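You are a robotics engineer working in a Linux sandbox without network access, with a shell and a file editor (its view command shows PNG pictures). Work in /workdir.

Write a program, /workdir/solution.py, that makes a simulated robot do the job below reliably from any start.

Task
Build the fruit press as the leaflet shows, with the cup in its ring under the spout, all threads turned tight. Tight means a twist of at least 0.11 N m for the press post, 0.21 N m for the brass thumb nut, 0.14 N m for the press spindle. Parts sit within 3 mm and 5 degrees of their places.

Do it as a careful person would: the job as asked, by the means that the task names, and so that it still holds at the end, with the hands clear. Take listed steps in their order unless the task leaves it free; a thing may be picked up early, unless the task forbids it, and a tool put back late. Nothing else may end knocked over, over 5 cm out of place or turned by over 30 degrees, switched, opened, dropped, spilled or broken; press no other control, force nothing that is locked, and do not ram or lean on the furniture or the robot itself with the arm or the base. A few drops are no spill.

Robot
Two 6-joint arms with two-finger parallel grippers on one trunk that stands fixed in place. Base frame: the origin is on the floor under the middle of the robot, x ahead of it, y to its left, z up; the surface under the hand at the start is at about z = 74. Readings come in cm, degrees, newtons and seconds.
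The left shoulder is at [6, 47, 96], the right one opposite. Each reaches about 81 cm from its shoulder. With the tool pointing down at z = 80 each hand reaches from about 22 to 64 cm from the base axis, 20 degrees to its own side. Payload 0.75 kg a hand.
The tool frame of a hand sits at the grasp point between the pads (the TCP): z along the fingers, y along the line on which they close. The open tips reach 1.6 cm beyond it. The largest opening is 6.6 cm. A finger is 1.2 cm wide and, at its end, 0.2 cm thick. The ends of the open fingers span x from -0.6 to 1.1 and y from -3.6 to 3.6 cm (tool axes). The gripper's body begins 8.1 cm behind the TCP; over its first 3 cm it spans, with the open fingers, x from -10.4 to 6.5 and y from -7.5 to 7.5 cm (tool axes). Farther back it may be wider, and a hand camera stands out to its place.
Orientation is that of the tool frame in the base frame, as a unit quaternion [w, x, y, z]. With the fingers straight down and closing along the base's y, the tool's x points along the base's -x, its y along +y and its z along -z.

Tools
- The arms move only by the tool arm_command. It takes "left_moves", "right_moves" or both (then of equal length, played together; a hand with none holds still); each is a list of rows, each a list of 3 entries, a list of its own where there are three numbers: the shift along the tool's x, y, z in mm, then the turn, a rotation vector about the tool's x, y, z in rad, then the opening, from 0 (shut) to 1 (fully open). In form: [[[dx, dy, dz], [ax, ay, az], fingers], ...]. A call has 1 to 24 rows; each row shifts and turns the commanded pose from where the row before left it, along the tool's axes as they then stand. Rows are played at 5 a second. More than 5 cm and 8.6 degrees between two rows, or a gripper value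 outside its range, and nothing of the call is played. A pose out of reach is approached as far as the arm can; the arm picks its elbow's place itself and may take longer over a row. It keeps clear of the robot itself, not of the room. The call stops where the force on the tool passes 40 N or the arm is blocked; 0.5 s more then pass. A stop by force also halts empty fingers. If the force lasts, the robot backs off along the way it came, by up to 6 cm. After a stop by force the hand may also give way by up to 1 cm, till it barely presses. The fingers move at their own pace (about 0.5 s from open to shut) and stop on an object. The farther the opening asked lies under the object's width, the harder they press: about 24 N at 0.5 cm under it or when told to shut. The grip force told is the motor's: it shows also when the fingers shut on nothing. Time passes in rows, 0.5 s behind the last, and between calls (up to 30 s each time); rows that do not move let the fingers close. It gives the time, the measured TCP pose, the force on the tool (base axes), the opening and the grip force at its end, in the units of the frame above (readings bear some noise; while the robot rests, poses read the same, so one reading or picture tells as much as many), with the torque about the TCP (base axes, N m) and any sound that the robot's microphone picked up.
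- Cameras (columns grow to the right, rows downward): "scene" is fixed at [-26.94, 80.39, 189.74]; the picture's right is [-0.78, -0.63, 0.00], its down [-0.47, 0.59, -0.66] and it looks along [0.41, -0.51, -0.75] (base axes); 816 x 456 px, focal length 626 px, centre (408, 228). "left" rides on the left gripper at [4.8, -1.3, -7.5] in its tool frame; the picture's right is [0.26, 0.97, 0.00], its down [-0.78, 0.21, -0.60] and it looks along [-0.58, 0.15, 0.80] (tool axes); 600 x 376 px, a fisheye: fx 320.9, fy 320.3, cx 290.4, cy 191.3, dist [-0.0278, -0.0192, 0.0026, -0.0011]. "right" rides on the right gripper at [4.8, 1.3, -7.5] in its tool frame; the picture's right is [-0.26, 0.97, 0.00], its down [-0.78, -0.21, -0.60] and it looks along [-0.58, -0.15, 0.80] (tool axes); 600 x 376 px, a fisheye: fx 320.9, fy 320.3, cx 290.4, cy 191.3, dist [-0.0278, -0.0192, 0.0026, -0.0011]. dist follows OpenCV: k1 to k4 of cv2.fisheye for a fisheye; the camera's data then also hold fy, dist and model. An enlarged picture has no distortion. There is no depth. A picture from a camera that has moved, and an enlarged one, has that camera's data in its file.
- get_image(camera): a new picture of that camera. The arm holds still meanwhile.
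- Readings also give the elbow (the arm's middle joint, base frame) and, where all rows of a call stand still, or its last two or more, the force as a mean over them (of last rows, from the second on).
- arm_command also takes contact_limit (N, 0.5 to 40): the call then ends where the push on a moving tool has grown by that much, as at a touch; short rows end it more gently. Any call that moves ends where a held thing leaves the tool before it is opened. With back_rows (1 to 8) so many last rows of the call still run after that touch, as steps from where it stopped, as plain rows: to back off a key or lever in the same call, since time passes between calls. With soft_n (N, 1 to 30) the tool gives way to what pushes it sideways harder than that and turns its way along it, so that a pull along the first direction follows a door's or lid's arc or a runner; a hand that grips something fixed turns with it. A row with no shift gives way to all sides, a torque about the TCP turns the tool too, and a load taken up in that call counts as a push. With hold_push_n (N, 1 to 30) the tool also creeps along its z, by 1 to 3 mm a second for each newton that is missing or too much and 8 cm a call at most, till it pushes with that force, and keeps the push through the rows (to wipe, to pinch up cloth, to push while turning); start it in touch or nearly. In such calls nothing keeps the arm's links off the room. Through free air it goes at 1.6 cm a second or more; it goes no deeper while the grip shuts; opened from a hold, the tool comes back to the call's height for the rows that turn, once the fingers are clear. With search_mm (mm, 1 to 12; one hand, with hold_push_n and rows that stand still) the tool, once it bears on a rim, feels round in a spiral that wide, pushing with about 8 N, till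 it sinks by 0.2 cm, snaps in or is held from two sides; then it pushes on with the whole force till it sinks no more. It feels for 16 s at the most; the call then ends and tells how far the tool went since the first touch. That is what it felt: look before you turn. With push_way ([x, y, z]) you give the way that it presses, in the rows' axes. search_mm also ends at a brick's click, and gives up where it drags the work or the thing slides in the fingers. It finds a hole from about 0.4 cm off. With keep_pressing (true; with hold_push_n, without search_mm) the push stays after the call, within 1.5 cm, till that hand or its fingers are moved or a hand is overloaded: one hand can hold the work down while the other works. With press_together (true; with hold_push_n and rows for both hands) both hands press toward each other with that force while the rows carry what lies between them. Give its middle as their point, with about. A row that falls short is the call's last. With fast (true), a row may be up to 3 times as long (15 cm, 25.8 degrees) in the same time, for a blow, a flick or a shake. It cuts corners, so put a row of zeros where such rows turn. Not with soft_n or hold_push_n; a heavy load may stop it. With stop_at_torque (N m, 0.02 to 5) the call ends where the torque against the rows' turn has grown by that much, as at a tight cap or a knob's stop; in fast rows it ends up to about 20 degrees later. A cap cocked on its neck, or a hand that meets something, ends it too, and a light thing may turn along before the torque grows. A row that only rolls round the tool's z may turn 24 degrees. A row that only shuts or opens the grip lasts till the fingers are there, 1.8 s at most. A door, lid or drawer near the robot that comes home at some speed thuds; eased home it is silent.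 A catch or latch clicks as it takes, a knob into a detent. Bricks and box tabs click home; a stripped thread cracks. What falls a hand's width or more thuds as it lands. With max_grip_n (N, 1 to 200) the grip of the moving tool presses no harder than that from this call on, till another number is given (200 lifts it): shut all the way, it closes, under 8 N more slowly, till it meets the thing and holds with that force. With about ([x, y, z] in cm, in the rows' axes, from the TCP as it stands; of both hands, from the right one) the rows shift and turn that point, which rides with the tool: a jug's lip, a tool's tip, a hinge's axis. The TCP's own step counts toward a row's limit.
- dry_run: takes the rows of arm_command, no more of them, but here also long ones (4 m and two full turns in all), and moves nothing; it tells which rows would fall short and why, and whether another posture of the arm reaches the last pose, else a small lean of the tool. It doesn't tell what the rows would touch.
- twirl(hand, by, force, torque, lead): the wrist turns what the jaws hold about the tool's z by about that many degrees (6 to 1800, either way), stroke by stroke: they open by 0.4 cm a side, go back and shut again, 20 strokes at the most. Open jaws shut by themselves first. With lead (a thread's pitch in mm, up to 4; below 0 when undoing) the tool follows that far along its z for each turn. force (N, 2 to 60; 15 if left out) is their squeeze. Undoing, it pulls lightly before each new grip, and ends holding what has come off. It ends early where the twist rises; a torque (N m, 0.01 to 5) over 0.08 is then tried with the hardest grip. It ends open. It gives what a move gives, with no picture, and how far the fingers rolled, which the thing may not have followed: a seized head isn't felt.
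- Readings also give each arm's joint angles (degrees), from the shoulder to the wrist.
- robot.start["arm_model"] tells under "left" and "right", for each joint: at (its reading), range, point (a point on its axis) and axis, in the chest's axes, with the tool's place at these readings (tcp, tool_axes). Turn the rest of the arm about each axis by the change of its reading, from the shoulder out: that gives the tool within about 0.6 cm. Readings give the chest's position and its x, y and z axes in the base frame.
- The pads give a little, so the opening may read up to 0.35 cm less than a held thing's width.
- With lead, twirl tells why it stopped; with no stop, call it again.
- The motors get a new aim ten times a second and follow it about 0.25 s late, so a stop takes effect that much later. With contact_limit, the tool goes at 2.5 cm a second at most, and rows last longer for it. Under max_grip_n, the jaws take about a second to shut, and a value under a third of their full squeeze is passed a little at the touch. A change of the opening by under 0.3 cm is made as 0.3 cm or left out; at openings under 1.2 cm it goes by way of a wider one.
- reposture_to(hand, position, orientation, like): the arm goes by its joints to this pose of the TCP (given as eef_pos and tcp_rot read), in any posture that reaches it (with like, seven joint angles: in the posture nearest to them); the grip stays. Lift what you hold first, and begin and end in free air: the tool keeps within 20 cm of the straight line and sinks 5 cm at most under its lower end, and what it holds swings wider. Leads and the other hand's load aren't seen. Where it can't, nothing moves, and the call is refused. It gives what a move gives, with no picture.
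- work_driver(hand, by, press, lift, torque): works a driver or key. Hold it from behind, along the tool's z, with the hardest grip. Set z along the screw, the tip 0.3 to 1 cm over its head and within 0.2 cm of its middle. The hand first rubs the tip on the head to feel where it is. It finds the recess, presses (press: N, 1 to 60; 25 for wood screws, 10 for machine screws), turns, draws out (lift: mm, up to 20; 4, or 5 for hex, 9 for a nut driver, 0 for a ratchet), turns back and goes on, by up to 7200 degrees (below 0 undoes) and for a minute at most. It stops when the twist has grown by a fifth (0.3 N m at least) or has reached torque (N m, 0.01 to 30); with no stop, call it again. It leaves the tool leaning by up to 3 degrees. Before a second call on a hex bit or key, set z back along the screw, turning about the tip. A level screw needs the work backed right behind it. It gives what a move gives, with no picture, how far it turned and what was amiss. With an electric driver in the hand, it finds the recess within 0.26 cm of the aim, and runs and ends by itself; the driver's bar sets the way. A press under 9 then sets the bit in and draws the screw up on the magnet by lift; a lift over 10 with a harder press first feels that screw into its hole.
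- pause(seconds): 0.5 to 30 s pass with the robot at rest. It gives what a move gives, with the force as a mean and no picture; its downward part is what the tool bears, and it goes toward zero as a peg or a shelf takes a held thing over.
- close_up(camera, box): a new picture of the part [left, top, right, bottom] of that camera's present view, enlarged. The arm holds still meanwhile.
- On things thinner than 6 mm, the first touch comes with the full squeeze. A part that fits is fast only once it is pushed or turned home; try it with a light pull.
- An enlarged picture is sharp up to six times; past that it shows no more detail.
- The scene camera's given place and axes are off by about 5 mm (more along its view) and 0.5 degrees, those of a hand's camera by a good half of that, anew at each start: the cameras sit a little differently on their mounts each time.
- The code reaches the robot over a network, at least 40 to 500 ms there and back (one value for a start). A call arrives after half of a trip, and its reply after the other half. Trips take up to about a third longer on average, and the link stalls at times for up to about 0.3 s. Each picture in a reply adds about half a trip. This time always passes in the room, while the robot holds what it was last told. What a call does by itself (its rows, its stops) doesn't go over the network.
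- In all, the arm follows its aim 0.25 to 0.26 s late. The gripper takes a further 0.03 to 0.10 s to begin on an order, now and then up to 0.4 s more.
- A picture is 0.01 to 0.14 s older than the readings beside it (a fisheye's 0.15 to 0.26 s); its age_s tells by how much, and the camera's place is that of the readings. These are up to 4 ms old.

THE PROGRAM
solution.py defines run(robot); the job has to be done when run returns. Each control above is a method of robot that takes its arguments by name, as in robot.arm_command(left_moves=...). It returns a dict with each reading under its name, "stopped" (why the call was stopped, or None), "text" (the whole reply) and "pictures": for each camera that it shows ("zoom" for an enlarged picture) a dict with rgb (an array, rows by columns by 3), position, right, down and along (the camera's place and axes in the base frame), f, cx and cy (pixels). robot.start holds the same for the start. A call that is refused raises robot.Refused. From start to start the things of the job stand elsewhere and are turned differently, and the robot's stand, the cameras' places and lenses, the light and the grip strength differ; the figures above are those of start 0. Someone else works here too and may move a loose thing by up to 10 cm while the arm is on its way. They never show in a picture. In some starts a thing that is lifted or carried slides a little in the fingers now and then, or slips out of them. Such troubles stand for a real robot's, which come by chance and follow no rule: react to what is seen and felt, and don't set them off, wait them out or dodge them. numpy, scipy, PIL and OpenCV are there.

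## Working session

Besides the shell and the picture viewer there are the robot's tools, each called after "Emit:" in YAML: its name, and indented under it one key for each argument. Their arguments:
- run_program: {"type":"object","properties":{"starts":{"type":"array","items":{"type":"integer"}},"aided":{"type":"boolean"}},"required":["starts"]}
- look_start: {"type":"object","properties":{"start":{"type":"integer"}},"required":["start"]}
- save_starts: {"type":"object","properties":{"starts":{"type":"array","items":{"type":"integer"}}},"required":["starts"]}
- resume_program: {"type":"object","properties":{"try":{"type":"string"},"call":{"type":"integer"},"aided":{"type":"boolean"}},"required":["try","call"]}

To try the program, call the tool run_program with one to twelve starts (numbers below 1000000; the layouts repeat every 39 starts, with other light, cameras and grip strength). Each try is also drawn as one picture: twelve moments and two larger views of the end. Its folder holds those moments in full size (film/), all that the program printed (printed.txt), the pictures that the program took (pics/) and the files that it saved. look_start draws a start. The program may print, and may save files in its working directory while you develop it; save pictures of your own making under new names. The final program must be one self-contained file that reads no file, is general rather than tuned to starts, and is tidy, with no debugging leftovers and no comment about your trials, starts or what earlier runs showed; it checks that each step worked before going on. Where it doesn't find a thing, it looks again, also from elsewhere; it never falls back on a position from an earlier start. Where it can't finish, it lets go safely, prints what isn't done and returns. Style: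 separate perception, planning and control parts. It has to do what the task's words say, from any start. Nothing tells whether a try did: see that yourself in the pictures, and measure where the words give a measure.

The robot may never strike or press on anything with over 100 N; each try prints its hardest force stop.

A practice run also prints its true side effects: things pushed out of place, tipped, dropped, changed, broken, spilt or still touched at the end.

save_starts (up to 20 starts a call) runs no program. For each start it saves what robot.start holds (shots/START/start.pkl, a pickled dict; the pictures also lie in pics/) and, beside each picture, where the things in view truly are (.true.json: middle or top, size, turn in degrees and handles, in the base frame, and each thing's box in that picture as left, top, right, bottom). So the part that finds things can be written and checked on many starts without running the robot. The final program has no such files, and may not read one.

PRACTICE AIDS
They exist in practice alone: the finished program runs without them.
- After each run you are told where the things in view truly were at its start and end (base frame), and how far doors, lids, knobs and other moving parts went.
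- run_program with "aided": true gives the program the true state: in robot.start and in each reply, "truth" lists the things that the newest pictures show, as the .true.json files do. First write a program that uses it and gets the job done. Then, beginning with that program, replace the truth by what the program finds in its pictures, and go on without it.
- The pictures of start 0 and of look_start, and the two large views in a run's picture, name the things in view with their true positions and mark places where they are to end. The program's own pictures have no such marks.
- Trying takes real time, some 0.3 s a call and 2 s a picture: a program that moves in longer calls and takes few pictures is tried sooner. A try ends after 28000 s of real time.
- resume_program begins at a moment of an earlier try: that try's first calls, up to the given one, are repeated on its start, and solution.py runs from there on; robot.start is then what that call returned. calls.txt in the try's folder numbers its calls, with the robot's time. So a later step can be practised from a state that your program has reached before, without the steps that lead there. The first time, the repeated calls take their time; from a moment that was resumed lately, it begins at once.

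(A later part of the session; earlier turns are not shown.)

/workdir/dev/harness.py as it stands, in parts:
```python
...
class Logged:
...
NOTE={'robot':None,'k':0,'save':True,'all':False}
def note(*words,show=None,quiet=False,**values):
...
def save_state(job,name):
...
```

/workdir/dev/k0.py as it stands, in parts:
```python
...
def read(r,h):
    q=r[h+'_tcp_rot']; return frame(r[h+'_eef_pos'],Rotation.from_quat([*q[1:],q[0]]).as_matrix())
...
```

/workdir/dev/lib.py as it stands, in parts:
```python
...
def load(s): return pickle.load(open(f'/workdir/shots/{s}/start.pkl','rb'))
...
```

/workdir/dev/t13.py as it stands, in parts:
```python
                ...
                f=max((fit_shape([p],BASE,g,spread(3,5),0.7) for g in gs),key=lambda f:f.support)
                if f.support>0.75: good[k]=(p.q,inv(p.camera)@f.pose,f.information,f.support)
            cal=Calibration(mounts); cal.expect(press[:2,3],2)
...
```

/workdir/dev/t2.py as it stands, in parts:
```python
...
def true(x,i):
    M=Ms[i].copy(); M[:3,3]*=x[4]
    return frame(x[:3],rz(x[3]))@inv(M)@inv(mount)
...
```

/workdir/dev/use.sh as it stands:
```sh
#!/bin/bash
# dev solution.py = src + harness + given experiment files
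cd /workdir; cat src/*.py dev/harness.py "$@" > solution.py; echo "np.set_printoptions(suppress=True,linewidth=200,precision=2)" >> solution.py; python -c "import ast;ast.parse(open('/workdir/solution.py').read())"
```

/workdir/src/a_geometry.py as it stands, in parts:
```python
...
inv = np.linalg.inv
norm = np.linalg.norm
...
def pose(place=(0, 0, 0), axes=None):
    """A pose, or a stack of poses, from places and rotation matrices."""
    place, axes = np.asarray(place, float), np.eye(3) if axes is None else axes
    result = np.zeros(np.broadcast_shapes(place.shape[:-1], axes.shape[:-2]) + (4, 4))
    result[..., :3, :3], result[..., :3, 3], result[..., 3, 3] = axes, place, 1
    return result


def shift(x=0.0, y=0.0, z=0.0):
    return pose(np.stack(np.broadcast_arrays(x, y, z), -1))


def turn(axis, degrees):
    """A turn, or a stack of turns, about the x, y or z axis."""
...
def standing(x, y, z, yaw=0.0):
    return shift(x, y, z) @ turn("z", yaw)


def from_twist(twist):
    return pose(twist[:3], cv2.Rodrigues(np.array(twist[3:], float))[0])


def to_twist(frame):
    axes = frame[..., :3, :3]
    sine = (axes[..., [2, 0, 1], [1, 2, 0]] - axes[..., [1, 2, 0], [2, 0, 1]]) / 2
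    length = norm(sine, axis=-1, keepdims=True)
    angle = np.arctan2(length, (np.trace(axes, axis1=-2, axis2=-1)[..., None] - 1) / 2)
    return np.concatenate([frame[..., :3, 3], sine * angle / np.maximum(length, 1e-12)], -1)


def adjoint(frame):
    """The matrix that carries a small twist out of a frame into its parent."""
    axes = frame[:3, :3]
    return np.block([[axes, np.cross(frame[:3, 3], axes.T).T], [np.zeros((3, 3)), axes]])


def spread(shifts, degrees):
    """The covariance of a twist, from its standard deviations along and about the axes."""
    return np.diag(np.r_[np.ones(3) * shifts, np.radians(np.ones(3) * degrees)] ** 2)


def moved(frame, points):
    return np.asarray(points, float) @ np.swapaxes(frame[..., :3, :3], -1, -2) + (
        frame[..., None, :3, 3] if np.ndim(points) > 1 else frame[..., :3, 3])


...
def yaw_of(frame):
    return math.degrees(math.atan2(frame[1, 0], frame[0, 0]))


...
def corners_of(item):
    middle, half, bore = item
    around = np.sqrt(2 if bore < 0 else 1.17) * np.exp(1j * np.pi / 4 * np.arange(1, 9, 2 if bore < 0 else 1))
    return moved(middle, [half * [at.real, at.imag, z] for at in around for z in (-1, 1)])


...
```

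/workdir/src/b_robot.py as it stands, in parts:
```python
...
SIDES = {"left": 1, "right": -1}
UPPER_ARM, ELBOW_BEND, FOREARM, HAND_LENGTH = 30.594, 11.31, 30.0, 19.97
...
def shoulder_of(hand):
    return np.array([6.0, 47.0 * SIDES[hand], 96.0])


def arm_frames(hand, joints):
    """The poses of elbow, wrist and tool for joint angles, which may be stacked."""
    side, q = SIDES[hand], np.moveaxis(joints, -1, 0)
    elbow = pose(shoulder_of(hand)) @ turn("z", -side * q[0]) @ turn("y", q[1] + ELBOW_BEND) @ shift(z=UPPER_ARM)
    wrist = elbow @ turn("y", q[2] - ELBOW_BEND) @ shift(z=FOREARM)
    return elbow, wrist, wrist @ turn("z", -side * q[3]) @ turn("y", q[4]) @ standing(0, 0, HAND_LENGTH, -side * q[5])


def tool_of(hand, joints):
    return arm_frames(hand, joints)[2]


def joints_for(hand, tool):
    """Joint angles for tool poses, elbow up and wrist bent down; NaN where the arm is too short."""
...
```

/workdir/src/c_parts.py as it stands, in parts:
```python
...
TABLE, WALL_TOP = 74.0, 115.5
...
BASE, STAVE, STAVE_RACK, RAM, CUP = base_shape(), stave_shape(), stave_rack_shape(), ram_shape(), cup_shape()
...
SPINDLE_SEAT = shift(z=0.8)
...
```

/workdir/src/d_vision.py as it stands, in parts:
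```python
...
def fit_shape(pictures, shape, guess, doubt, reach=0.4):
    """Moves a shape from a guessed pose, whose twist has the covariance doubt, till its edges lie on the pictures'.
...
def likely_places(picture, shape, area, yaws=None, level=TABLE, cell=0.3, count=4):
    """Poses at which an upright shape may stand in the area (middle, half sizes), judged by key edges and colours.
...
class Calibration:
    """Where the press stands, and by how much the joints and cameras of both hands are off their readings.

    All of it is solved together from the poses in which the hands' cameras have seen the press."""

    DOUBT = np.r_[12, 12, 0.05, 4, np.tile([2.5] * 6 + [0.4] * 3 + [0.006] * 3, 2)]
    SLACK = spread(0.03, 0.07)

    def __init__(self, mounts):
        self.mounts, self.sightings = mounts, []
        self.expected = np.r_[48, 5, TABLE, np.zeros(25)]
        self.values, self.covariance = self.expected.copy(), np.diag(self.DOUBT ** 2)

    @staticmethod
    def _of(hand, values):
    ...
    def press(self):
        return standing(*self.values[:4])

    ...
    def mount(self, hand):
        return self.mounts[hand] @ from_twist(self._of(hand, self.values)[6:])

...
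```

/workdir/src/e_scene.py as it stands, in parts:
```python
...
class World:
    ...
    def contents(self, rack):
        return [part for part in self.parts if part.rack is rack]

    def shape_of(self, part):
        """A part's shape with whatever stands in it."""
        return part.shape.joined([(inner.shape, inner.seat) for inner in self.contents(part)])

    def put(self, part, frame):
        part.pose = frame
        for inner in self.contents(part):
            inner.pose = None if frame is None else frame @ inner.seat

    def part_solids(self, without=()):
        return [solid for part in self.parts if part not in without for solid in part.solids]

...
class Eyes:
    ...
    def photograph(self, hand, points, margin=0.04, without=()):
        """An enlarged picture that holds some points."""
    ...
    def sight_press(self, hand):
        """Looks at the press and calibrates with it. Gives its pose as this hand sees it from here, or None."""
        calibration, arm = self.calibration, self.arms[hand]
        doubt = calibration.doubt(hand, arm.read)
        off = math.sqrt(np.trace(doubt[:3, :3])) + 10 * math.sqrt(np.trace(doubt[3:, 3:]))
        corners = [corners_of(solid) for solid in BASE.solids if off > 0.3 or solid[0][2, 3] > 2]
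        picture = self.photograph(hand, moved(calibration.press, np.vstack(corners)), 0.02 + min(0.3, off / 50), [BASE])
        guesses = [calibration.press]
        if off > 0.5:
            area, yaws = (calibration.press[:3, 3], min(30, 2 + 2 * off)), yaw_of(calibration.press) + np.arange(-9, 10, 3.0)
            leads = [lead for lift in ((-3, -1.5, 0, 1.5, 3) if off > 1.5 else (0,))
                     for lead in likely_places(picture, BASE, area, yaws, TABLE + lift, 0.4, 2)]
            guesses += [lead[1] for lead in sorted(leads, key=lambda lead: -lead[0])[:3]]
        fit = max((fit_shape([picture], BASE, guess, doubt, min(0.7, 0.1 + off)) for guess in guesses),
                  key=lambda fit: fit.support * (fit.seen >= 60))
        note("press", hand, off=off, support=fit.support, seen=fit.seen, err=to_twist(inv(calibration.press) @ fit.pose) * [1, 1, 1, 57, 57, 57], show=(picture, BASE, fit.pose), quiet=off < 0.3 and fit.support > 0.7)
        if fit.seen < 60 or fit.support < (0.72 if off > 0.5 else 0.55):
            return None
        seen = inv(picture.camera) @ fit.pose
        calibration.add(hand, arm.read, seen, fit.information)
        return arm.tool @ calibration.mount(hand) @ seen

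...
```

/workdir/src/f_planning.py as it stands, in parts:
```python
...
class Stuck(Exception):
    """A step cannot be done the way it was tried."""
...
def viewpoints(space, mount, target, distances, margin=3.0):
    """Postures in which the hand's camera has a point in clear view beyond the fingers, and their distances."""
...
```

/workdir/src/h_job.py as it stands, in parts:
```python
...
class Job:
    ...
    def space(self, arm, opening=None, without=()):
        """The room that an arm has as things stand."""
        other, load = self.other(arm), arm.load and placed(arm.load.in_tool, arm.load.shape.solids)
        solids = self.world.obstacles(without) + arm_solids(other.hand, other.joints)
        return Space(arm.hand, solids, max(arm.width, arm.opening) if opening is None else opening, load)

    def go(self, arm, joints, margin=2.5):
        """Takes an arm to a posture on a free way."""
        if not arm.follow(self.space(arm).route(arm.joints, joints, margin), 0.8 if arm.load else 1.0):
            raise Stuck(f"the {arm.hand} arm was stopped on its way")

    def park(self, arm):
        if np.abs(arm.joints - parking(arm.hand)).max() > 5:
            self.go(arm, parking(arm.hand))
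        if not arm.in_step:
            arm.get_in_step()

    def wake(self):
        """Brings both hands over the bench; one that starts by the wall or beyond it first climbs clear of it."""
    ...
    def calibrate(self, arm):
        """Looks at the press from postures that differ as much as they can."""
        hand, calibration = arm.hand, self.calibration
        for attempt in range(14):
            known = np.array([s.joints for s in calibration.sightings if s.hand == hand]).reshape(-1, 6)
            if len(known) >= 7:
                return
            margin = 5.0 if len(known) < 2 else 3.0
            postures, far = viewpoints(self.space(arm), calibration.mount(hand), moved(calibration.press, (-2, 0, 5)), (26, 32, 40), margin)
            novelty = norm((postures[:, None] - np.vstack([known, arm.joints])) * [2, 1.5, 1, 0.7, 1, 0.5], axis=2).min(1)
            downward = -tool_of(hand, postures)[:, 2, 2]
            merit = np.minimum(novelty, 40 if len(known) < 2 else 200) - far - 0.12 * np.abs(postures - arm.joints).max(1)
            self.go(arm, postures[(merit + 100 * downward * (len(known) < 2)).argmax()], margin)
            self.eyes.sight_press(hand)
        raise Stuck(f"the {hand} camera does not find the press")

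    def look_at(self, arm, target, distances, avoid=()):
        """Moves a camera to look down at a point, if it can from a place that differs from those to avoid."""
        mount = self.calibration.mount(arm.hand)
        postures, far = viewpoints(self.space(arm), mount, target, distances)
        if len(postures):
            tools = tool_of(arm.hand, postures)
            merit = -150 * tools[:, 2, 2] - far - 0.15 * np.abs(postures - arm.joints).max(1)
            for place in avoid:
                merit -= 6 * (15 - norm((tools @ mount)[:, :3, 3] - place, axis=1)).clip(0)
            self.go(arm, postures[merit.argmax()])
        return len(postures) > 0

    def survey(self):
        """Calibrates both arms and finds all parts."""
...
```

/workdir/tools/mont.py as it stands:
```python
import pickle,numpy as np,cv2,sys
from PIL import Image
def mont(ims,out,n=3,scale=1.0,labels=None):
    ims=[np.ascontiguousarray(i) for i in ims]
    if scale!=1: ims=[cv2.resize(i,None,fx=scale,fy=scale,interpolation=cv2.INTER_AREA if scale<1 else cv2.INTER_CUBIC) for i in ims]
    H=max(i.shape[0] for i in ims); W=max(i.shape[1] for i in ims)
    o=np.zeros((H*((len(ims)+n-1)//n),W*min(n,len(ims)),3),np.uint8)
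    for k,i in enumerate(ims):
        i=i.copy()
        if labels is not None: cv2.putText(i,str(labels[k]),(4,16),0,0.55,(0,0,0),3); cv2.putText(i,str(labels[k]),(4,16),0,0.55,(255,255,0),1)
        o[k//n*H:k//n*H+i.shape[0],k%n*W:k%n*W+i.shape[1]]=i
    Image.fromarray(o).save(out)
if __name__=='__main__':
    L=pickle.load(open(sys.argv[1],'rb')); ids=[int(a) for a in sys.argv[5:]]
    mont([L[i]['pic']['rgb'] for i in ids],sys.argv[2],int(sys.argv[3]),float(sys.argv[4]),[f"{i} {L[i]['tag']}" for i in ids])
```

```bash
cd /workdir && python - <<'EOF'
s=open('dev/t13.py').read()
s=s.replace("good[k]=(p.q,inv(p.camera)@f.pose,f.information,f.support)","good[k]=(p.q,inv(p.camera)@f.pose,f.information,p.stated)")
open('dev/t13.py','w').write(s)
EOF
export OMP_NUM_THREADS=1 OPENBLAS_NUM_THREADS=1; python dev/t13.py >/dev/null; cat > dev/t14.py <<'EOF'
exec(open('/workdir/dev/lib.py').read())
from scipy.optimize import least_squares
DATA=pickle.load(open('dev/sight.pkl','rb'))
def torques(h,Q):
    # gravity torque about each joint, masses: upper 1.0 @ mid, forearm 0.9 @ mid, hand 0.9 @ (-0.5,0,-12)
    def U(Q):
        e,w,t=arm_frames(h,Q)
        return 1.0*moved(e,(0,0,-12))[...,2]+0.9*moved(w,(0,0,-14))[...,2]+1.0*moved(t,(-0.5,0,-12))[...,2]
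    return np.stack([(U(Q+d)-U(Q-d))/np.radians(0.02) for d in 0.01*np.eye(6)],-1)*0.0981
def fit(h,m,Q,S,I,model):
    T=torques(h,Q); W=[]
    for s,i in zip(S,I):
        c=adjoint(inv(s)); W.append(np.linalg.cholesky(inv(inv(i+inv(spread(10,30)))+c@spread(0.02,0.05)@c.T)).T)
    W=np.array(W)
    def err(x):
        q=Q+x[4:10]
        if 'f' in model: q=q+x[16:22]*T
        if 'b' in model: q=q+x[22:28]*np.tanh(T/0.03)
        if 's' in model: q=q+x[28:34]*(Q-Q.mean(0))/100
        B=from_twist(np.r_[0,0,x[34],x[35:37]/57.3,0]) if 'B' in model else np.eye(4)
        return to_twist(inv(S)@inv(tool_of(h,q)@m@from_twist(x[10:16]*[1,1,1,1/57.3,1/57.3,1/57.3]))@shift(x[0],x[1],74)@B@turn('z',x[3]))
    x0=np.zeros(37); x0[:2]=46,5
    def res(x): return np.r_[np.einsum('nij,nj->ni',W,err(x)).ravel(),(x-x0)/np.r_[10,10,1,.1,[5]*6,[1]*6,[2]*24][:37]]
    r=least_squares(res,x0); e=err(r.x)
    cam=np.array([adjoint(s)@v for s,v in zip(S,e)])
    return r.x,np.sqrt(2*r.cost/len(Q)/6),e.std(0)*[1,1,1,57,57,57],cam.std(0)*[1,1,1,57,57,57]
if __name__=='__main__':
  for (s,h),(m,G) in DATA.items():
    Q,S,I,C=[np.array([g[k] for g in G]) for k in range(4)]
    mm=m@from_twist(to_twist(inv(m)@inv(tool_of(h,Q))@C).mean(0)); Q2=joints_for(h,C@inv(mm))
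    for name,q in (('read',Q),('cam',Q2)):
        for model in ('','f','b','fb','fbs','fbB'):
            x,c,e,ce=fit(h,mm,q,S,I,model)
            if name=='cam' or model in('','fb'): print(s,h,name,model.ljust(3),'chi %.2f'%c,e,'off',x[4:10].round(1),'mnt',x[10:16].round(2),*(['flex',x[16:22]] if 'f' in model else []),*(['bl',x[22:28]] if 'b' in model else []))
EOF
python dev/t14.py | cut -c1-290
```

```text
23 left read     chi 2.15 [0.07 0.09 0.07 0.17 0.14 0.12] off [-1.6 -0.1 -0.2  5.3  1.1  2.1] mnt [ 0.36 -0.17  0.95 -0.19  0.15 -0.03]
23 left read fb  chi 2.13 [0.07 0.09 0.07 0.17 0.14 0.12] off [-1.6 -0.1 -0.2  5.3  1.1  2.1] mnt [ 0.36 -0.17  0.95 -0.19  0.15 -0.03] flex [-0.    0.   -0.   -0.05  0.19  0.56] bl [-0.    0.02  0.03  0.01 -0.05 -0.07]
23 left cam     chi 2.65 [0.09 0.11 0.08 0.2  0.17 0.18] off [-1.7 -0.1 -0.3  5.3  1.1  2. ] mnt [ 0.36 -0.16  0.94 -0.18  0.15 -0.03]
23 left cam f   chi 2.62 [0.09 0.11 0.08 0.2  0.17 0.18] off [-1.7 -0.1 -0.2  5.3  1.1  2. ] mnt [ 0.36 -0.16  0.94 -0.18  0.15 -0.03] flex [-0.    0.    0.01 -0.09 -0.02 -1.79]
23 left cam b   chi 2.61 [0.09 0.11 0.08 0.21 0.17 0.18] off [-1.7 -0.1 -0.2  5.3  1.1  2. ] mnt [ 0.36 -0.16  0.95 -0.19  0.15 -0.03] bl [ 0.    0.02  0.04 -0.03 -0.03 -0.07]
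23 left cam fb  chi 2.58 [0.1  0.11 0.08 0.2  0.17 0.17] off [-1.7 -0.1 -0.1  5.3  1.1  2. ] mnt [ 0.36 -0.16  0.95 -0.19  0.15 -0.03] flex [-0.    0.    0.04 -0.17  0.22  1.39] bl [-0.    0.01  0.01  0.04 -0.08 -0.13]
23 left cam fbs chi 2.40 [0.09 0.11 0.06 0.2  0.14 0.17] off [-1.7  0.5 -0.6  5.3  0.9  2. ] mnt [ 0.35 -0.07  0.84 -0.19  0.13 -0.04] flex [ 0.    0.09 -0.14 -1.56  0.61  0.85] bl [-0.   -0.08  0.1   0.08 -0.06 -0.11]
23 left cam fbB chi 2.36 [0.09 0.11 0.07 0.21 0.15 0.17] off [-1.8  0.4 -1.2  5.3  0.9  1.8] mnt [ 0.36 -0.31  1.16 -0.21  0.11 -0.05] flex [-0.   -0.02 -0.3  -1.28 -0.1   1.06] bl [-0.   -0.07  0.19  0.09 -0.08 -0.12]
23 right read     chi 1.83 [0.06 0.06 0.06 0.12 0.08 0.1 ] off [-0.7 -0.2 -0.2  2.8  1.5 -0.2] mnt [-0.09 -0.25  0.34 -0.03  0.37  0.27]
23 right read fb  chi 1.81 [0.06 0.06 0.06 0.11 0.07 0.1 ] off [-0.7 -0.1 -0.5  2.8  1.5 -0.2] mnt [-0.09 -0.25  0.33 -0.03  0.37  0.27] flex [ 0.    0.   -0.08 -0.03  0.11  0.47] bl [0.   0.02 0.08 0.02 0.   0.02]
23 right cam     chi 2.33 [0.07 0.09 0.08 0.14 0.11 0.13] off [-0.7 -0.2 -0.3  2.9  1.6 -0.2] mnt [-0.08 -0.23  0.33 -0.02  0.37  0.28]
23 right cam f   chi 2.31 [0.08 0.09 0.08 0.14 0.11 0.14] off [-0.7 -0.2 -0.1  2.8  1.6 -0.2] mnt [-0.08 -0.23  0.32 -0.02  0.37  0.27] flex [ 0.    0.    0.03 -0.05  0.09  1.  ]
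23 right cam b   chi 2.32 [0.07 0.09 0.08 0.14 0.11 0.14] off [-0.7 -0.1 -0.2  2.9  1.6 -0.2] mnt [-0.08 -0.23  0.33 -0.02  0.37  0.28] bl [-0.    0.02  0.04 -0.01  0.    0.04]
23 right cam fb  chi 2.30 [0.08 0.08 0.08 0.14 0.11 0.14] off [-0.7 -0.1 -0.1  2.8  1.6 -0.2] mnt [-0.08 -0.23  0.32 -0.02  0.37  0.28] flex [-0.    0.    0.02 -0.19  0.17  0.68] bl [ 0.    0.02  0.02  0.06 -0.03  0.01]
23 right cam fbs chi 2.18 [0.08 0.08 0.08 0.13 0.11 0.11] off [-0.7 -0.7  1.   2.9  1.5 -0.2] mnt [-0.08 -0.2   0.28 -0.01  0.37  0.27] flex [ 0.   -0.08  0.28  0.44  0.23  1.06] bl [-0.    0.11 -0.15  0.04 -0.01 -0.03]
23 right cam fbB chi 1.93 [0.07 0.08 0.08 0.12 0.11 0.13] off [-0.9  0.2 -0.3  2.8  1.4 -0.5] mnt [-0.09 -0.35  0.47 -0.04  0.4   0.28] flex [ 0.   -0.01 -0.06 -0.76 -0.05  0.72] bl [ 0.   -0.03  0.05  0.06 -0.06  0.02]
1 left read     chi 1.43 [0.06 0.04 0.03 0.13 0.09 0.11] off [-0.8  0.1 -0.3  2.8  0.9 -1.8] mnt [-0.04 -0.06  0.18  0.08 -0.05  0.06]
1 left read fb  chi 1.36 [0.05 0.04 0.03 0.1  0.07 0.11] off [-0.8  0.1 -0.1  2.8  0.9 -1.8] mnt [-0.04 -0.06  0.17  0.08 -0.05  0.06] flex [-0.    0.    0.04  0.26  0.03  0.16] bl [ 0.   -0.02  0.02 -0.05  0.02  0.  ]
1 left cam     chi 1.01 [0.04 0.03 0.02 0.09 0.06 0.06] off [-0.8  0.1 -0.3  2.7  1.  -1.8] mnt [-0.05 -0.06  0.18  0.09 -0.05  0.06]
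1 left cam f   chi 0.99 [0.03 0.03 0.02 0.08 0.06 0.06] off [-0.8  0.1  0.1  2.8  1.  -1.8] mnt [-0.05 -0.06  0.17  0.09 -0.05  0.06] flex [-0.   -0.    0.08  0.04 -0.04  0.23]
1 left cam b   chi 1.00 [0.04 0.03 0.02 0.08 0.06 0.06] off [-0.8  0.1 -0.2  2.7  1.  -1.8] mnt [-0.05 -0.06  0.17  0.09 -0.05  0.06] bl [ 0.   -0.01  0.04  0.01  0.01  0.01]
1 left cam fb  chi 0.99 [0.03 0.03 0.02 0.08 0.06 0.06] off [-0.8  0.   0.   2.8  1.  -1.8] mnt [-0.05 -0.06  0.17  0.09 -0.05  0.06] flex [ 0.   -0.    0.07  0.03 -0.06 -0.34] bl [ 0.   -0.01 -0.01  0.    0.01  0.02]
1 left cam fbs chi 0.97 [0.03 0.03 0.02 0.08 0.06 0.06] off [-0.8  0.4 -0.3  2.7  1.  -1.8] mnt [-0.05 -0.05  0.17  0.1  -0.05  0.06] flex [ 0.    0.05 -0.02  0.01  0.16 -0.21] bl [-0.   -0.06  0.05  0.01 -0.    0.02]
1 left cam fbB chi 0.89 [0.03 0.03 0.02 0.07 0.07 0.06] off [-0.8  0.1 -0.   2.7  1.  -1.9] mnt [-0.04 -0.06  0.19  0.08 -0.06  0.05] flex [ 0.   -0.01  0.05 -0.2  -0.12 -0.13] bl [-0.   -0.02  0.    0.01 -0.01  0.02]
1 right read     chi 2.00 [0.07 0.05 0.04 0.07 0.16 0.11] off [ 0.4  0.4 -0.2 -2.3  1.1 -1.5] mnt [-0.12 -0.06  0.25  0.22  0.07 -0.01]
1 right read fb  chi 1.88 [0.06 0.04 0.04 0.08 0.12 0.1 ] off [ 0.4  0.5  0.  -2.3  1.1 -1.5] mnt [-0.12 -0.04  0.23  0.23  0.07 -0.01] flex [0.   0.01 0.07 0.3  0.14 1.97] bl [ 0.   -0.08 -0.   -0.02 -0.02 -0.06]
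1 right cam     chi 1.75 [0.02 0.05 0.04 0.05 0.12 0.07] off [ 0.4  0.4 -0.3 -2.3  1.1 -1.5] mnt [-0.12 -0.07  0.26  0.22  0.07 -0.01]
1 right cam f   chi 1.71 [0.02 0.04 0.04 0.06 0.1  0.07] off [ 0.4  0.5 -0.4 -2.3  1.1 -1.5] mnt [-0.12 -0.06  0.25  0.22  0.07 -0.01] flex [-0.    0.   -0.02  0.14  0.09  0.39]
1 right cam b   chi 1.72 [0.03 0.04 0.04 0.05 0.1  0.07] off [ 0.4  0.4 -0.3 -2.3  1.1 -1.5] mnt [-0.12 -0.06  0.26  0.22  0.07 -0.01] bl [ 0.   -0.06  0.05  0.04  0.01  0.01]
1 right cam fb  chi 1.71 [0.02 0.04 0.04 0.06 0.1  0.07] off [ 0.4  0.4 -0.4 -2.3  1.1 -1.5] mnt [-0.12 -0.06  0.25  0.22  0.07 -0.01] flex [-0.    0.   -0.02  0.14  0.08 -0.27] bl [-0.   -0.06  0.06  0.    0.    0.03]
1 right cam fbs chi 1.68 [0.03 0.04 0.04 0.06 0.08 0.06] off [ 0.4  0.6 -0.6 -2.3  1.1 -1.5] mnt [-0.12 -0.01  0.19  0.22  0.07 -0.01] flex [-0.    0.02 -0.08  0.02  0.34 -0.05] bl [ 0.   -0.1   0.09  0.   -0.    0.02]
1 right cam fbB chi 0.69 [0.02 0.02 0.02 0.05 0.05 0.05] off [ 0.7  0.7 -0.4 -2.2  1.1 -1.1] mnt [-0.11 -0.13  0.34  0.19  0.05 -0.01] flex [ 0.   -0.   -0.05 -0.22 -0.11 -0.42] bl [ 0.   -0.11  0.07  0.01  0.    0.03]
10 left read     chi 0.85 [0.02 0.02 0.02 0.08 0.06 0.05] off [ 0.3  0.1 -0.2 -0.9 -0.   0.3] mnt [ 0.27  0.02  0.02 -0.2   0.04 -0.02]
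10 left read fb  chi 0.83 [0.02 0.02 0.01 0.08 0.06 0.05] off [ 0.3  0.1 -0.4 -0.9 -0.   0.3] mnt [ 0.27  0.02  0.02 -0.2   0.04 -0.02] flex [-0.   -0.   -0.06 -0.03  0.05  0.47] bl [ 0.    0.    0.06  0.01 -0.01 -0.04]
10 left cam     chi 1.20 [0.05 0.04 0.03 0.08 0.08 0.07] off [ 0.3  0.1 -0.2 -0.9  0.   0.3] mnt [ 0.27  0.02  0.01 -0.2   0.03 -0.02]
10 left cam f   chi 1.14 [0.04 0.04 0.03 0.08 0.07 0.07] off [ 0.3  0.1 -0.4 -0.8  0.1  0.3] mnt [ 0.27  0.02  0.02 -0.2   0.03 -0.02] flex [-0.   -0.   -0.05 -0.12 -0.03  0.3 ]
10 left cam b   chi 1.13 [0.04 0.04 0.03 0.09 0.07 0.07] off [ 0.3  0.1 -0.2 -0.8  0.1  0.3] mnt [ 0.27  0.01  0.02 -0.2   0.03 -0.02] bl [ 0.    0.    0.03 -0.05 -0.02  0.01]
10 left cam fb  chi 1.13 [0.04 0.04 0.03 0.09 0.07 0.07] off [ 0.3  0.1 -0.3 -0.8  0.1  0.3] mnt [ 0.27  0.02  0.02 -0.2   0.03 -0.02] flex [-0.   -0.   -0.04 -0.01  0.02 -0.03] bl [ 0.   -0.    0.05 -0.05 -0.02  0.01]
10 left cam fbs chi 1.11 [0.04 0.04 0.03 0.09 0.07 0.07] off [ 0.3  0.3 -0.5 -0.9  0.1  0.3] mnt [ 0.27  0.02  0.01 -0.2   0.03 -0.03] flex [ 0.    0.03 -0.09  0.08 -0.01  0.09] bl [ 0.   -0.01  0.07 -0.05 -0.02  0.01]
10 left cam fbB chi 1.11 [0.04 0.04 0.03 0.09 0.07 0.07] off [ 0.3  0.1 -0.3 -0.8  0.1  0.3] mnt [ 0.27  0.02  0.02 -0.2   0.03 -0.02] flex [-0.   -0.   -0.04  0.02  0.04 -0.03] bl [-0.    0.    0.05 -0.05 -0.02  0.01]
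10 right read     chi 0.92 [0.03 0.03 0.03 0.08 0.05 0.04] off [ 0.2 -0.3  0.3 -0.4 -2.1  5. ] mnt [-0.02  0.02 -0.45  0.01 -0.45 -0.08]
10 right read fb  chi 0.92 [0.03 0.03 0.03 0.08 0.04 0.04] off [ 0.2 -0.3  0.4 -0.4 -2.3  5. ] mnt [-0.02  0.02 -0.45  0.01 -0.45 -0.08] flex [ 0.   -0.    0.02 -0.08 -0.04  0.39] bl [-0.    0.04 -0.06  0.03 -0.19 -0.03]
10 right cam     chi 1.42 [0.05 0.06 0.04 0.1  0.08 0.08] off [ 0.3 -0.3  0.4 -0.3 -2.   5.1] mnt [-0.01  0.04 -0.47  0.03 -0.45 -0.08]
10 right cam f   chi 1.39 [0.04 0.06 0.03 0.1  0.07 0.08] off [ 0.3 -0.5  0.6 -0.3 -2.   5.1] mnt [-0.01  0.04 -0.47  0.03 -0.45 -0.08] flex [ 0.   -0.01  0.04 -0.05  0.07  0.07]
10 right cam b   chi 1.42 [0.05 0.06 0.04 0.1  0.07 0.08] off [ 0.3 -0.3  0.3 -0.3 -1.8  5.1] mnt [-0.01  0.04 -0.47  0.03 -0.45 -0.08] bl [-0.    0.05 -0.05 -0.01  0.16  0.01]
10 right cam fb  chi 1.39 [0.04 0.06 0.03 0.1  0.07 0.08] off [ 0.3 -0.4  0.5 -0.3 -2.2  5.1] mnt [-0.01  0.04 -0.47  0.03 -0.45 -0.08] flex [ 0.   -0.01  0.04 -0.08  0.07  0.23] bl [ 0.    0.06 -0.08  0.01 -0.23 -0.01]
10 right cam fbs chi 1.28 [0.05 0.05 0.03 0.1  0.06 0.07] off [ 0.3 -0.5  1.1 -0.4 -2.   5.1] mnt [-0.01  0.04 -0.48  0.04 -0.45 -0.08] flex [-0.   -0.01  0.15 -0.28  0.14 -0.18] bl [ 0.    0.08 -0.18  0.02  0.06 -0.03]
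10 right cam fbB chi 1.10 [0.04 0.05 0.03 0.09 0.07 0.07] off [ 0.2  0.1  0.2 -0.4 -2.4  4.9] mnt [-0.02 -0.1  -0.27  0.04 -0.43 -0.08] flex [ 0.    0.   -0.02 -0.49 -0.12 -0.45] bl [ 0.   -0.02 -0.04  0.03 -0.25  0.01]
```

```bash
cd /workdir && cat > dev/t15.py <<'EOF'
exec(open('/workdir/dev/lib.py').read())
from scipy.optimize import least_squares
DATA=pickle.load(open('dev/sight.pkl','rb'))
print(np.array([np.r_[load(s)['chest position'],np.ravel(load(s)['chest axes'])] for s in range(39)]).std(0), [round(load(s)['pictures']['left']['f']) for s in range(8)])
def fk(hand,joints,L):
    side, q = SIDES[hand], np.moveaxis(joints, -1, 0)
    elbow = pose(shoulder_of(hand)) @ turn("z", -side * q[0]) @shift(L[2],L[3])@turn('x',L[4])@ turn("y", q[1] + ELBOW_BEND) @ shift(z=UPPER_ARM+L[0])
    wrist = elbow @ turn("y", q[2] - ELBOW_BEND) @ shift(z=FOREARM+L[1])
    return wrist @ turn("z", -side * q[3]) @ turn("y", q[4]) @ standing(0, 0, HAND_LENGTH, -side * q[5])
def fit(h,m,Q,S,I,model):
    W=np.array([np.linalg.cholesky(inv(inv(i+inv(spread(10,30)))+adjoint(inv(s))@spread(0.02,0.05)@adjoint(inv(s)).T)).T for s,i in zip(S,I)])
    mask=np.r_[np.ones(16),['Z' in model],['T' in model]*2,['L' in model]*2,['O' in model]*3,['F' in model]]
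    def err(x):
        x=x*mask; B=from_twist(np.r_[0,0,x[16],x[17:19]/57.3,0]); S2=S.copy(); S2[:,2,3]*=1+x[24]/100
        return to_twist(inv(S2)@inv(fk(h,Q+x[4:10],x[19:24])@m@from_twist(x[10:16]*[1,1,1,1/57.3,1/57.3,1/57.3]))@shift(x[0],x[1],74)@B@turn('z',x[3]))
    x0=np.zeros(25); x0[:2]=46,5
    r=least_squares(lambda x:np.r_[np.einsum('nij,nj->ni',W,err(x)).ravel(),(x-x0)/np.r_[10,10,1,.1,[5]*6,[1]*6,[2]*9]],x0)
    return r.x[16:][mask[16:]>0],np.sqrt(2*r.cost/len(Q)/6)
for (s,h),(m,G) in DATA.items():
    Q,S,I,C=[np.array([g[k] for g in G]) for k in range(4)]
    mm=m@from_twist(to_twist(inv(m)@inv(tool_of(h,Q))@C).mean(0)); Q2=joints_for(h,C@inv(mm))
    print(s,h,' | '.join('%s %.2f %s'%(model,*fit(h,mm,(Q+Q2)/2,S,I,model)[::-1]) for model in ('','Z','T','L','O','F','ZTLOF')))
EOF
export OMP_NUM_THREADS=1 OPENBLAS_NUM_THREADS=1; python dev/t15.py
```

```text
[0.01 0.01 0.01 0.   0.   0.   0.   0.   0.   0.   0.   0.  ] [321, 321, 321, 321, 321, 321, 321, 321]
23 left  2.35 [] | Z 2.35 [0.04] | T 2.24 [ 0.14 -0.11] | L 2.30 [-0.2  -0.15] | O 2.24 [ 0.04 -0.08 -0.29] | F 2.30 [0.93] | ZTLOF 2.11 [ 0.13  0.11 -0.04 -0.28 -0.38  0.14 -0.12 -0.24  0.18]
23 right  2.03 [] | Z 2.03 [0.02] | T 1.72 [-0.19 -0.23] | L 1.99 [-0.18 -0.14] | O 1.91 [-0.04 -0.02  0.19] | F 2.00 [0.66] | ZTLOF 1.67 [ 0.02 -0.21 -0.17 -0.14 -0.14 -0.03  0.04  0.1   0.12]
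1 left  1.10 [] | Z 1.09 [0.04] | T 0.97 [ 0.13 -0.01] | L 1.10 [-0.02 -0.02] | O 1.04 [-0.02  0.01 -0.09] | F 1.09 [0.34] | ZTLOF 0.89 [-0.07  0.17  0.08 -0.07 -0.05 -0.1  -0.01 -0.06  0.12]
1 right  1.79 [] | Z 1.78 [-0.04] | T 1.02 [0.2  0.36] | L 1.77 [-0.07 -0.09] | O 1.56 [-0.03  0.08 -0.19] | F 1.79 [-0.12] | ZTLOF 0.76 [-0.33 -0.01  0.51 -0.09 -0.13  0.06 -0.   -0.05 -0.2 ]
10 left  0.91 [] | Z 0.89 [0.04] | T 0.89 [-0.03  0.03] | L 0.90 [0.03 0.04] | O 0.88 [0.03 0.01 0.06] | F 0.90 [0.13] | ZTLOF 0.84 [ 0.05 -0.05 -0.01  0.04 -0.    0.06  0.01  0.05  0.17]
10 right  1.08 [] | Z 1.05 [-0.09] | T 0.88 [-0.05 -0.19] | L 1.04 [-0.1  -0.13] | O 0.96 [-0.07 -0.1   0.03] | F 1.07 [0.17] | ZTLOF 0.82 [ 0.04 -0.06 -0.16 -0.13 -0.19  0.13 -0.06 -0.01 -0.01]
```

```bash
cd /workdir && python - <<'EOF'
p='src/d_vision.py'; s=open(p).read()
s=s.replace('''    DOUBT = np.r_[12, 12, 0.05, 4, np.tile([2.5] * 6 + [0.4] * 3 + [0.006] * 3, 2)]
    SLACK = spread(0.03, 0.07)''','''    DOUBT = np.r_[12, 12, 0.05, 2, np.tile([1.2, 0.8, 0.8, 3.5, 2, 3.5, 0.3, 0.3, 0.6, 0.006, 0.006, 0.006], 2)]
    SLACK = spread(0.05, 0.12)''')
open(p,'w').write(s)
p='src/e_scene.py'; s=open(p).read()
old=s[s.index("        guesses = [calibration.press]\n"):s.index("        note(\"press\"")]
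new='''        fit = fit_shape([picture], BASE, calibration.press, 4 * doubt, min(0.7, 0.1 + off))
        if fit.support < 0.7 and off > 0.25:
            area, yaws = (calibration.press[:3, 3], min(30, 3 + 2 * off)), yaw_of(calibration.press) + np.arange(-9, 10, 3.0)
            leads = [lead for lift in (-3, -1.5, 0, 1.5, 3) for lead in likely_places(picture, BASE, area, yaws, TABLE + lift, 0.4, 2)]
            fits = [fit_shape([picture], BASE, guess, spread(3, 5), 0.7) for _, guess in sorted(leads, key=lambda lead: -lead[0])[:3]]
            fit = max([fit, *fits], key=lambda fit: fit.support * (fit.seen >= 60))
'''
s=s.replace(old,new).replace("(0.72 if off > 0.5 else 0.55)","(0.7 if off > 0.25 else 0.55)")
open(p,'w').write(s)
p='src/h_job.py'; s=open(p).read()
old=s[s.index("        for attempt in range(14):"):s.index("    def look_at")]
new='''        tried = [arm.joints]
        while len(tried) < 15:
            count = sum(sighting.hand == hand for sighting in calibration.sightings)
            if count >= 7:
                return
            margin = 5.0 if count < 2 else 3.0
            postures, far = viewpoints(self.space(arm), calibration.mount(hand), moved(calibration.press, (-2, 0, 5)), (26, 32, 40), margin)
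            novelty = norm((postures[:, None] - tried) * [2, 1.5, 1, 0.7, 1, 0.5], axis=2).min(1)
            downward = -tool_of(hand, postures)[:, 2, 2]
            merit = np.minimum(novelty, 40 + 30 * count) - far - 0.12 * np.abs(postures - arm.joints).max(1)
            tried.append(postures[(merit + 100 * downward / (1 + count)).argmax()])
            self.go(arm, tried[-1], margin)
            self.eyes.sight_press(hand)
        raise Stuck(f"the {hand} camera does not find the press")

'''
s=s.replace(old,new); open(p,'w').write(s)
EOF
python -c "
import json,glob
t=json.load(open(glob.glob('/workdir/shots/23/pics/*scene.true.json')[0])); print(json.dumps(t)[:300]); 
for o in (t if isinstance(t,list) else t['things'])[9:]: print(o)"
sed -n 1,200p dev/m0.py
```

```text
{"time_s": 0.0, "things": [{"name": "oak stave", "centre": [53.6, 41.9, 79.7], "size": [1.0, 2.9, 9.8], "yaw": -99.0, "tilt": 0, "foot_top_z": [74.8, 84.6], "box": [313, 115, 325, 142]}, {"name": "oak stave", "centre": [53.0, 37.8, 79.7], "size": [1.0, 2.9, 9.8], "yaw": -99.0, "tilt": 0, "foot_top_z
{'name': 'oak stave', 'centre': [56.5, 24.4, 79.7], 'size': [1.0, 2.9, 9.8], 'yaw': -99.0, 'tilt': 0, 'foot_top_z': [74.8, 84.6], 'box': [349, 141, 363, 172]}
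{'name': 'basket hoop', 'centre': [56.4, -28.4, 74.8], 'size': [14.3, 17.6, 1.6], 'yaw': -36.0, 'tilt': 0, 'foot_top_z': [74.0, 75.6], 'box': [434, 281, 508, 358]}
{'name': 'pressing ram', 'centre': [37.7, 30.0, 79.6], 'size': [9.8, 9.8, 11.2], 'yaw': -80.0, 'tilt': 0, 'foot_top_z': [74.0, 85.2], 'box': [266, 169, 302, 199]}
{'name': 'press yoke', 'centre': [30.6, -24.9, 75.0], 'size': [24.8, 3.0, 2.0], 'yaw': -89.0, 'tilt': 0, 'foot_top_z': [74.0, 76.0], 'box': [308, 308, 382, 424]}
{'name': 'enamel juice cup', 'centre': [36.4, 42.1, 75.7], 'size': [5.6, 5.5, 3.4], 'yaw': -166.0, 'tilt': 0, 'foot_top_z': [74.0, 77.4]}
{'name': 'press post', 'centre': [38.3, -14.4, 83.7], 'size': [1.8, 1.8, 13.8], 'yaw': -88.0, 'tilt': 0, 'foot_top_z': [76.8, 90.6], 'box': [347, 247, 361, 301]}
{'name': 'brass thumb nut', 'centre': [38.5, -19.3, 77.5], 'size': [3.0, 3.0, 1.5], 'yaw': -88.0, 'tilt': 0, 'foot_top_z': [76.8, 78.3], 'box': [359, 304, 375, 319]}
"""measuring tool: parametric edge models, bundle adjustment"""
import sys,pickle,numpy as np,cv2
sys.path.insert(0,'/workdir/dev'); sys.path.insert(0,'/workdir/tools')
from k0 import *
from mont import mont
from scipy.optimize import least_squares
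class Cam:
    def __init__(s,p):
        R=np.stack([p['right'],p['down'],p['along']],1); U,_,V=np.linalg.svd(R)
        s.T=frame(p['position'],U@V); s.f,s.c=p['f'],np.array([p['cx'],p['cy']])-0.5; s.rgb=p['rgb']
        s.im=cv2.GaussianBlur(p['rgb'].astype(np.float32),(0,0),0.8)
    def proj(s,M,P):
        X=P@M[:3,:3].T+M[:3,3]; return X[:,:2]/X[:,2:]*s.f+s.c
def prism(poly,z0,z1):
    poly=np.array(poly,float); e=np.roll(poly,-1,0)-poly; n=np.stack([e[:,1],-e[:,0],0*e[:,0]],1); n/=np.linalg.norm(n,axis=1)[:,None]
    H=np.c_[n,-(n[:,:2]*poly).sum(1)]
    if (H@[*poly.mean(0),0,1]).max()>0: H=-H
    return np.vstack([H,[0,0,1,-z1],[0,0,-1,z0]])
def rect(x0,x1,y0,y1): return np.array([[x0,y0],[x1,y0],[x1,y1],[x0,y1]],float)
def ngon(r,n,c=(0,0),a0=0):
    a=np.radians(a0)+np.arange(n)*2*np.pi/n; return np.c_[np.cos(a),np.sin(a)]*r+c
def rot2(P,d): return P@rz(d)[:2,:2].T
class Model:
    def __init__(s): s.P=[];s.D=[];s.pol=[];s.tag=[];s.solids=[]
    def add(s,P,D,pol,tag): s.P.append(P); s.D.append(D); s.pol+= [pol]*len(P); s.tag+=[tag]*len(P)
    def seg(s,a,b,n=6,pol=0,tag=''):
        a,b=np.array(a,float),np.array(b,float); t=(np.arange(n)+1)[:,None]/(n+1)
        s.add(a+(b-a)*t,np.tile((b-a)/np.linalg.norm(b-a),(n,1)),pol,tag)
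    def poly(s,Q,z,n=6,pol=0,tag=''):
        for a,b in zip(Q,np.roll(Q,-1,0)): s.seg([*a,z],[*b,z],n,pol,tag)
    def circ(s,r,z,c=(0,0),n=40,pol=0,a=(0,360),tag='',T=np.eye(4)):
        t=np.radians(a[0]+(a[1]-a[0])*(np.arange(n)+.5)/n)
        s.add(np.c_[c[0]+r*np.cos(t),c[1]+r*np.sin(t),t*0+z]@T[:3,:3].T+T[:3,3],np.c_[-np.sin(t),np.cos(t),t*0]@T[:3,:3].T,pol,tag)
    def cyl(s,eye,r,z0,z1,c=(0,0),n=8,tag='',T=np.eye(4),solid=True):
        e=(inv(T)@[*eye,1])[:3]; v=e[:2]-c; d=np.linalg.norm(v); a=np.arctan2(v[1],v[0]); b=np.arccos(min(r/d,1))
        for sg in (1,-1):
            p=np.array(c)+r*np.array([np.cos(a+sg*b),np.sin(a+sg*b)]); s.seg((T@[*p,z0,1])[:3],(T@[*p,z1,1])[:3],n,0,tag)
        if solid: s.solids.append(prism(ngon(r,16,c),z0,z1)@inv(T))
    def box(s,Q,z0,z1,n=6,tag='',bottom=True):
        s.poly(Q,z1,n,0,tag); s.solids.append(prism(Q,z0,z1))
        if bottom: s.poly(Q,z0,n,0,tag)
        for p in Q: s.seg([*p,z0],[*p,z1],max(2,n//2),0,tag)
    def done(s): s.P=np.vstack(s.P); s.D=np.vstack(s.D); s.pol=np.array(s.pol); s.tag=np.array(s.tag); return s
def hidden(eye,P,solids):
    h=np.zeros(len(P),bool)
    for H in solids:
        a=H[:,:3]@eye+H[:,3]+0.02; b=(P-eye)@H[:,:3].T
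        with np.errstate(all='ignore'): t=-a/b
        h|=np.where(b<0,t,0).max(1).clip(0)<np.where(b>=0,t,1).min(1).clip(None,1)
    return h
def measure(cam,M,m,rng,mask=None):
    eye=inv(M)[:3,3]; uv=cam.proj(M,m.P); t=cam.proj(M,m.P+0.01*m.D)-uv; t/=np.linalg.norm(t,axis=1)[:,None]; n=np.c_[t[:,1],-t[:,0]]
    Hh,W=cam.im.shape[:2]
    ok=~hidden(eye,m.P,m.solids)&(uv>3).all(1)&(uv[:,0]<W-4)&(uv[:,1]<Hh-4)&((m.P@M[2,:3]+M[2,3])>1)
    if mask is not None: ok[ok]&=~mask[uv[ok,1].astype(int),uv[ok,0].astype(int)]
    ss=np.arange(-rng-1,rng+1.01,0.5); pr=0
    for o in (-1.5,0,1.5):
        X=(uv[:,None]+n[:,None]*ss[None,:,None]+t[:,None]*o).astype(np.float32); pr=pr+cv2.remap(cam.im,X[...,0],X[...,1],cv2.INTER_LINEAR,borderMode=cv2.BORDER_REPLICATE)/3
    g=pr[:,2:]-pr[:,:-2]; ss=ss[1:-1]; r=np.linalg.norm(g,axis=2); r=np.where(m.pol[:,None]*g[...,0]<0,0,r)
    pk=np.zeros_like(r,bool); pk[:,1:-1]=(r[:,1:-1]>=r[:,2:])&(r[:,1:-1]>=r[:,:-2])
    sc=pk*np.sqrt(r)*np.exp(-0.5*(ss/(rng*0.8))**2); k=sc.argmax(1).clip(1,len(ss)-2); i=np.arange(len(k))
    a,b,c=r[i,k-1],r[i,k],r[i,k+1]; off=ss[k]+0.25*(a-c)/np.minimum(a-2*b+c,-1e-6)
    ok&=(b>2.5)&(sc.max(1)>0)
    return ok,uv+n*off.clip(-rng-1,rng+1)[:,None],n,np.minimum(b/10,1)
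def coarse(cam,M,m,R=70,angs=(-4,-2,0,2,4)):
    im=cv2.GaussianBlur(cam.im,(0,0),1.8); gx=cv2.Sobel(im,-1,1,0)/8; gy=cv2.Sobel(im,-1,0,1)/8
    best=(-1,)
    vis=~hidden(inv(M)[:3,3],m.P,m.solids); P,D,pol=m.P[vis],m.D[vis],m.pol[vis]
    A=np.arange(16)*np.pi/8; maps=[]
    for a in A:
        g=gx*np.cos(a)+gy*np.sin(a); r=np.linalg.norm(g,axis=2); r=r/(r+4)
        maps.append((np.pad(r,R*2),np.pad(r*np.sign(g[...,0]),R*2)))
    c=P.mean(0)@M[:3,:3].T+M[:3,3]; c/=np.linalg.norm(c)
    dist=np.linalg.norm(P.mean(0)@M[:3,:3].T+M[:3,3])
    for an,sc in [(a,b) for a in angs for b in (-.09,-.06,-.03,0,.03,.06,.09)]:
        M1=frame(c*dist*sc,rot(c*np.radians(an)))@M
        uv=cam.proj(M1,P); t=cam.proj(M1,P+0.01*D)-uv; k=np.round(np.arctan2(-t[:,0],t[:,1])/(np.pi/8)).astype(int)%16
        S=np.zeros((2*R+1,2*R+1),np.float32)
        for (u,v),kk,p in zip(np.round(uv).astype(int),k,pol):
            if -R<=u<im.shape[1]+R-1 and -R<=v<im.shape[0]+R-1: S+=(p or 1)*maps[kk][int(p!=0)][v+R:v+3*R+1,u+R:u+3*R+1]
        if S.max()>best[0]: j=np.unravel_index(S.argmax(),S.shape); best=(S.max(),M1,np.array([j[1]-R,j[0]-R]))
    _,M1,d=best; c2=np.r_[c[:2]/c[2]+d/cam.f,1]; c2/=np.linalg.norm(c2)
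    return frame(R=rot(np.cross(c,c2)))@M1
def delta(x): return frame(x[:3],rot(x[3:6]*0.1))
def bundle(cams,Ms,make,par,free,ranges=(6,4,3,2,2),masks=None,prior=0.05,joint=False):
    par=dict(par); Ms=list(Ms)
    for rng in ranges:
        eyes=[inv(M)[:3,3] for M in Ms]
        for it in range(2):
            N=len(free)+6*len(cams); A=np.zeros((N,N)); B=np.zeros(N); stats=[]
            for i,(cam,M) in enumerate(zip(cams,Ms)):
                m=make(par,eyes[i]); ok,X,n,w=measure(cam,M,m,rng,None if masks is None else masks[i])
                f=lambda M,P:((cam.proj(M,P[ok])-X[ok])*n[ok]).sum(1)
                r=f(M,m.P); J=np.zeros((len(r),N))
                for k,name in enumerate(free): J[:,k]=(f(M,make({**par,name:par[name]+1e-3},eyes[i]).P)-r)/1e-3
                o=len(free)+(0 if joint else 6*i)
                for k in range(6): J[:,o+k]=(f(M@delta(np.eye(6)[k]*1e-3),m.P)-r)/1e-3
                W=w[ok]/(1+(r/(rng*0.3))**2)**2
                A+=J.T@(J*W[:,None]); B+=J.T@(W*r); stats.append((m.tag[ok],r))
            A+=np.eye(N)*prior; x=-np.linalg.solve(A,B)
            for k,name in enumerate(free): par[name]+=x[k]
            Ms=[M@delta(x[len(free)+(0 if joint else 6*i):][:6]) for i,M in enumerate(Ms)]
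    sd=np.sqrt(np.diag(inv(A)))[:len(free)]*0.5
    return par,Ms,stats,dict(zip(free,sd))
def draw(cam,M,m,s=1.0):
    im=cv2.resize(cam.rgb,None,fx=s,fy=s,interpolation=cv2.INTER_CUBIC); v=~hidden(inv(M)[:3,3],m.P,m.solids)
    for u in (cam.proj(M,m.P[v])+0.5)*s-0.5:
        if np.abs(u).max()<5000: cv2.circle(im,tuple(np.round(u*16).astype(int)),12,(0,255,255),-1,cv2.LINE_AA,4)
    return im
```

```bash
cd /workdir && cat >> dev/harness.py <<'EOF'
def true_things(reply):
    t=reply['truth']; t=t.get('scene',t) if isinstance(t,dict) else t
    return t['things'] if isinstance(t,dict) else t
def put_truth(W,things):
    by={}
    for o in things: by.setdefault(o['name'],[]).append(o)
    for name,p in (('basket hoop',W.hoop),('pressing ram',W.ram),('press yoke',W.yoke),('enamel juice cup',W.cup)):
        if name in by: o=by[name][0]; W.put(p,standing(*o['centre'][:2],74,o['yaw']+(0 if name!='basket hoop' else 0)))
    if len(by.get('oak stave',[]))==10: W.put(W.stave_rack,standing(*np.mean([o['centre'] for o in by['oak stave']],0)[:2],74,by['oak stave'][0]['yaw']))
    if 'press post' in by: o=by['press post'][0]; W.put(W.post_rack,standing(*o['centre'][:2],74,o['yaw'])@shift(9.7))
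EOF
cat > dev/e8.py <<'EOF'
def run(robot):
    robot=NOTE['robot']=Logged(robot); job=Job(robot); job.wake(); job.survey(); W=job.world
    put_truth(W,true_things(robot.start)); W.put(W.spindle,W.post_rack.pose@SPINDLE_SEAT); save_state(job,'survey'); print(job.calibration.values)
    LOG=[]
    for hand,parts in (('left',[W.ram,W.cup]),('right',[W.hoop,W.post_rack,W.spindle,W.posts[1],W.nuts[1]])):
        a=job.arms[hand]
        for p in parts:
            sh=W.shape_of(p); pts=moved(p.pose,np.vstack([corners_of(s) for s in sh.solids])); c=(pts.min(0)+pts.max(0))/2; size=norm(np.ptp(pts,axis=0))
            Q,D=viewpoints(job.space(a),job.calibration.mount(hand),c,[max(15,size*.9),max(20,size*1.1)],3.0); E=(tool_of(hand,Q)@job.calibration.mount(hand))[:,:3,3]; ch=[int(E[:,2].argmax())]
            while len(ch)<5: ch.append(int((norm(E[:,None]-E[ch],axis=2).min(1)-0.02*np.abs(Q-Q[ch[-1]]).max(1)).argmax()))
            for k in ch:
                job.go(a,Q[k],3.0); pic=job.eyes.photograph(hand,pts,0.05); LOG.append(dict(name=p.name,pose=p.pose,camera=pic.camera,covered=pic.covered,hiders=W.part_solids([p,*W.contents(p)]),data=robot.last['pictures']['zoom']))
            pickle.dump(LOG,open('parts.pkl','wb'))
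        job.park(a)
    print('t',robot.t,'cpu',time.process_time())
EOF
dev/use.sh dev/e8.py
```

```text
(no output)
```

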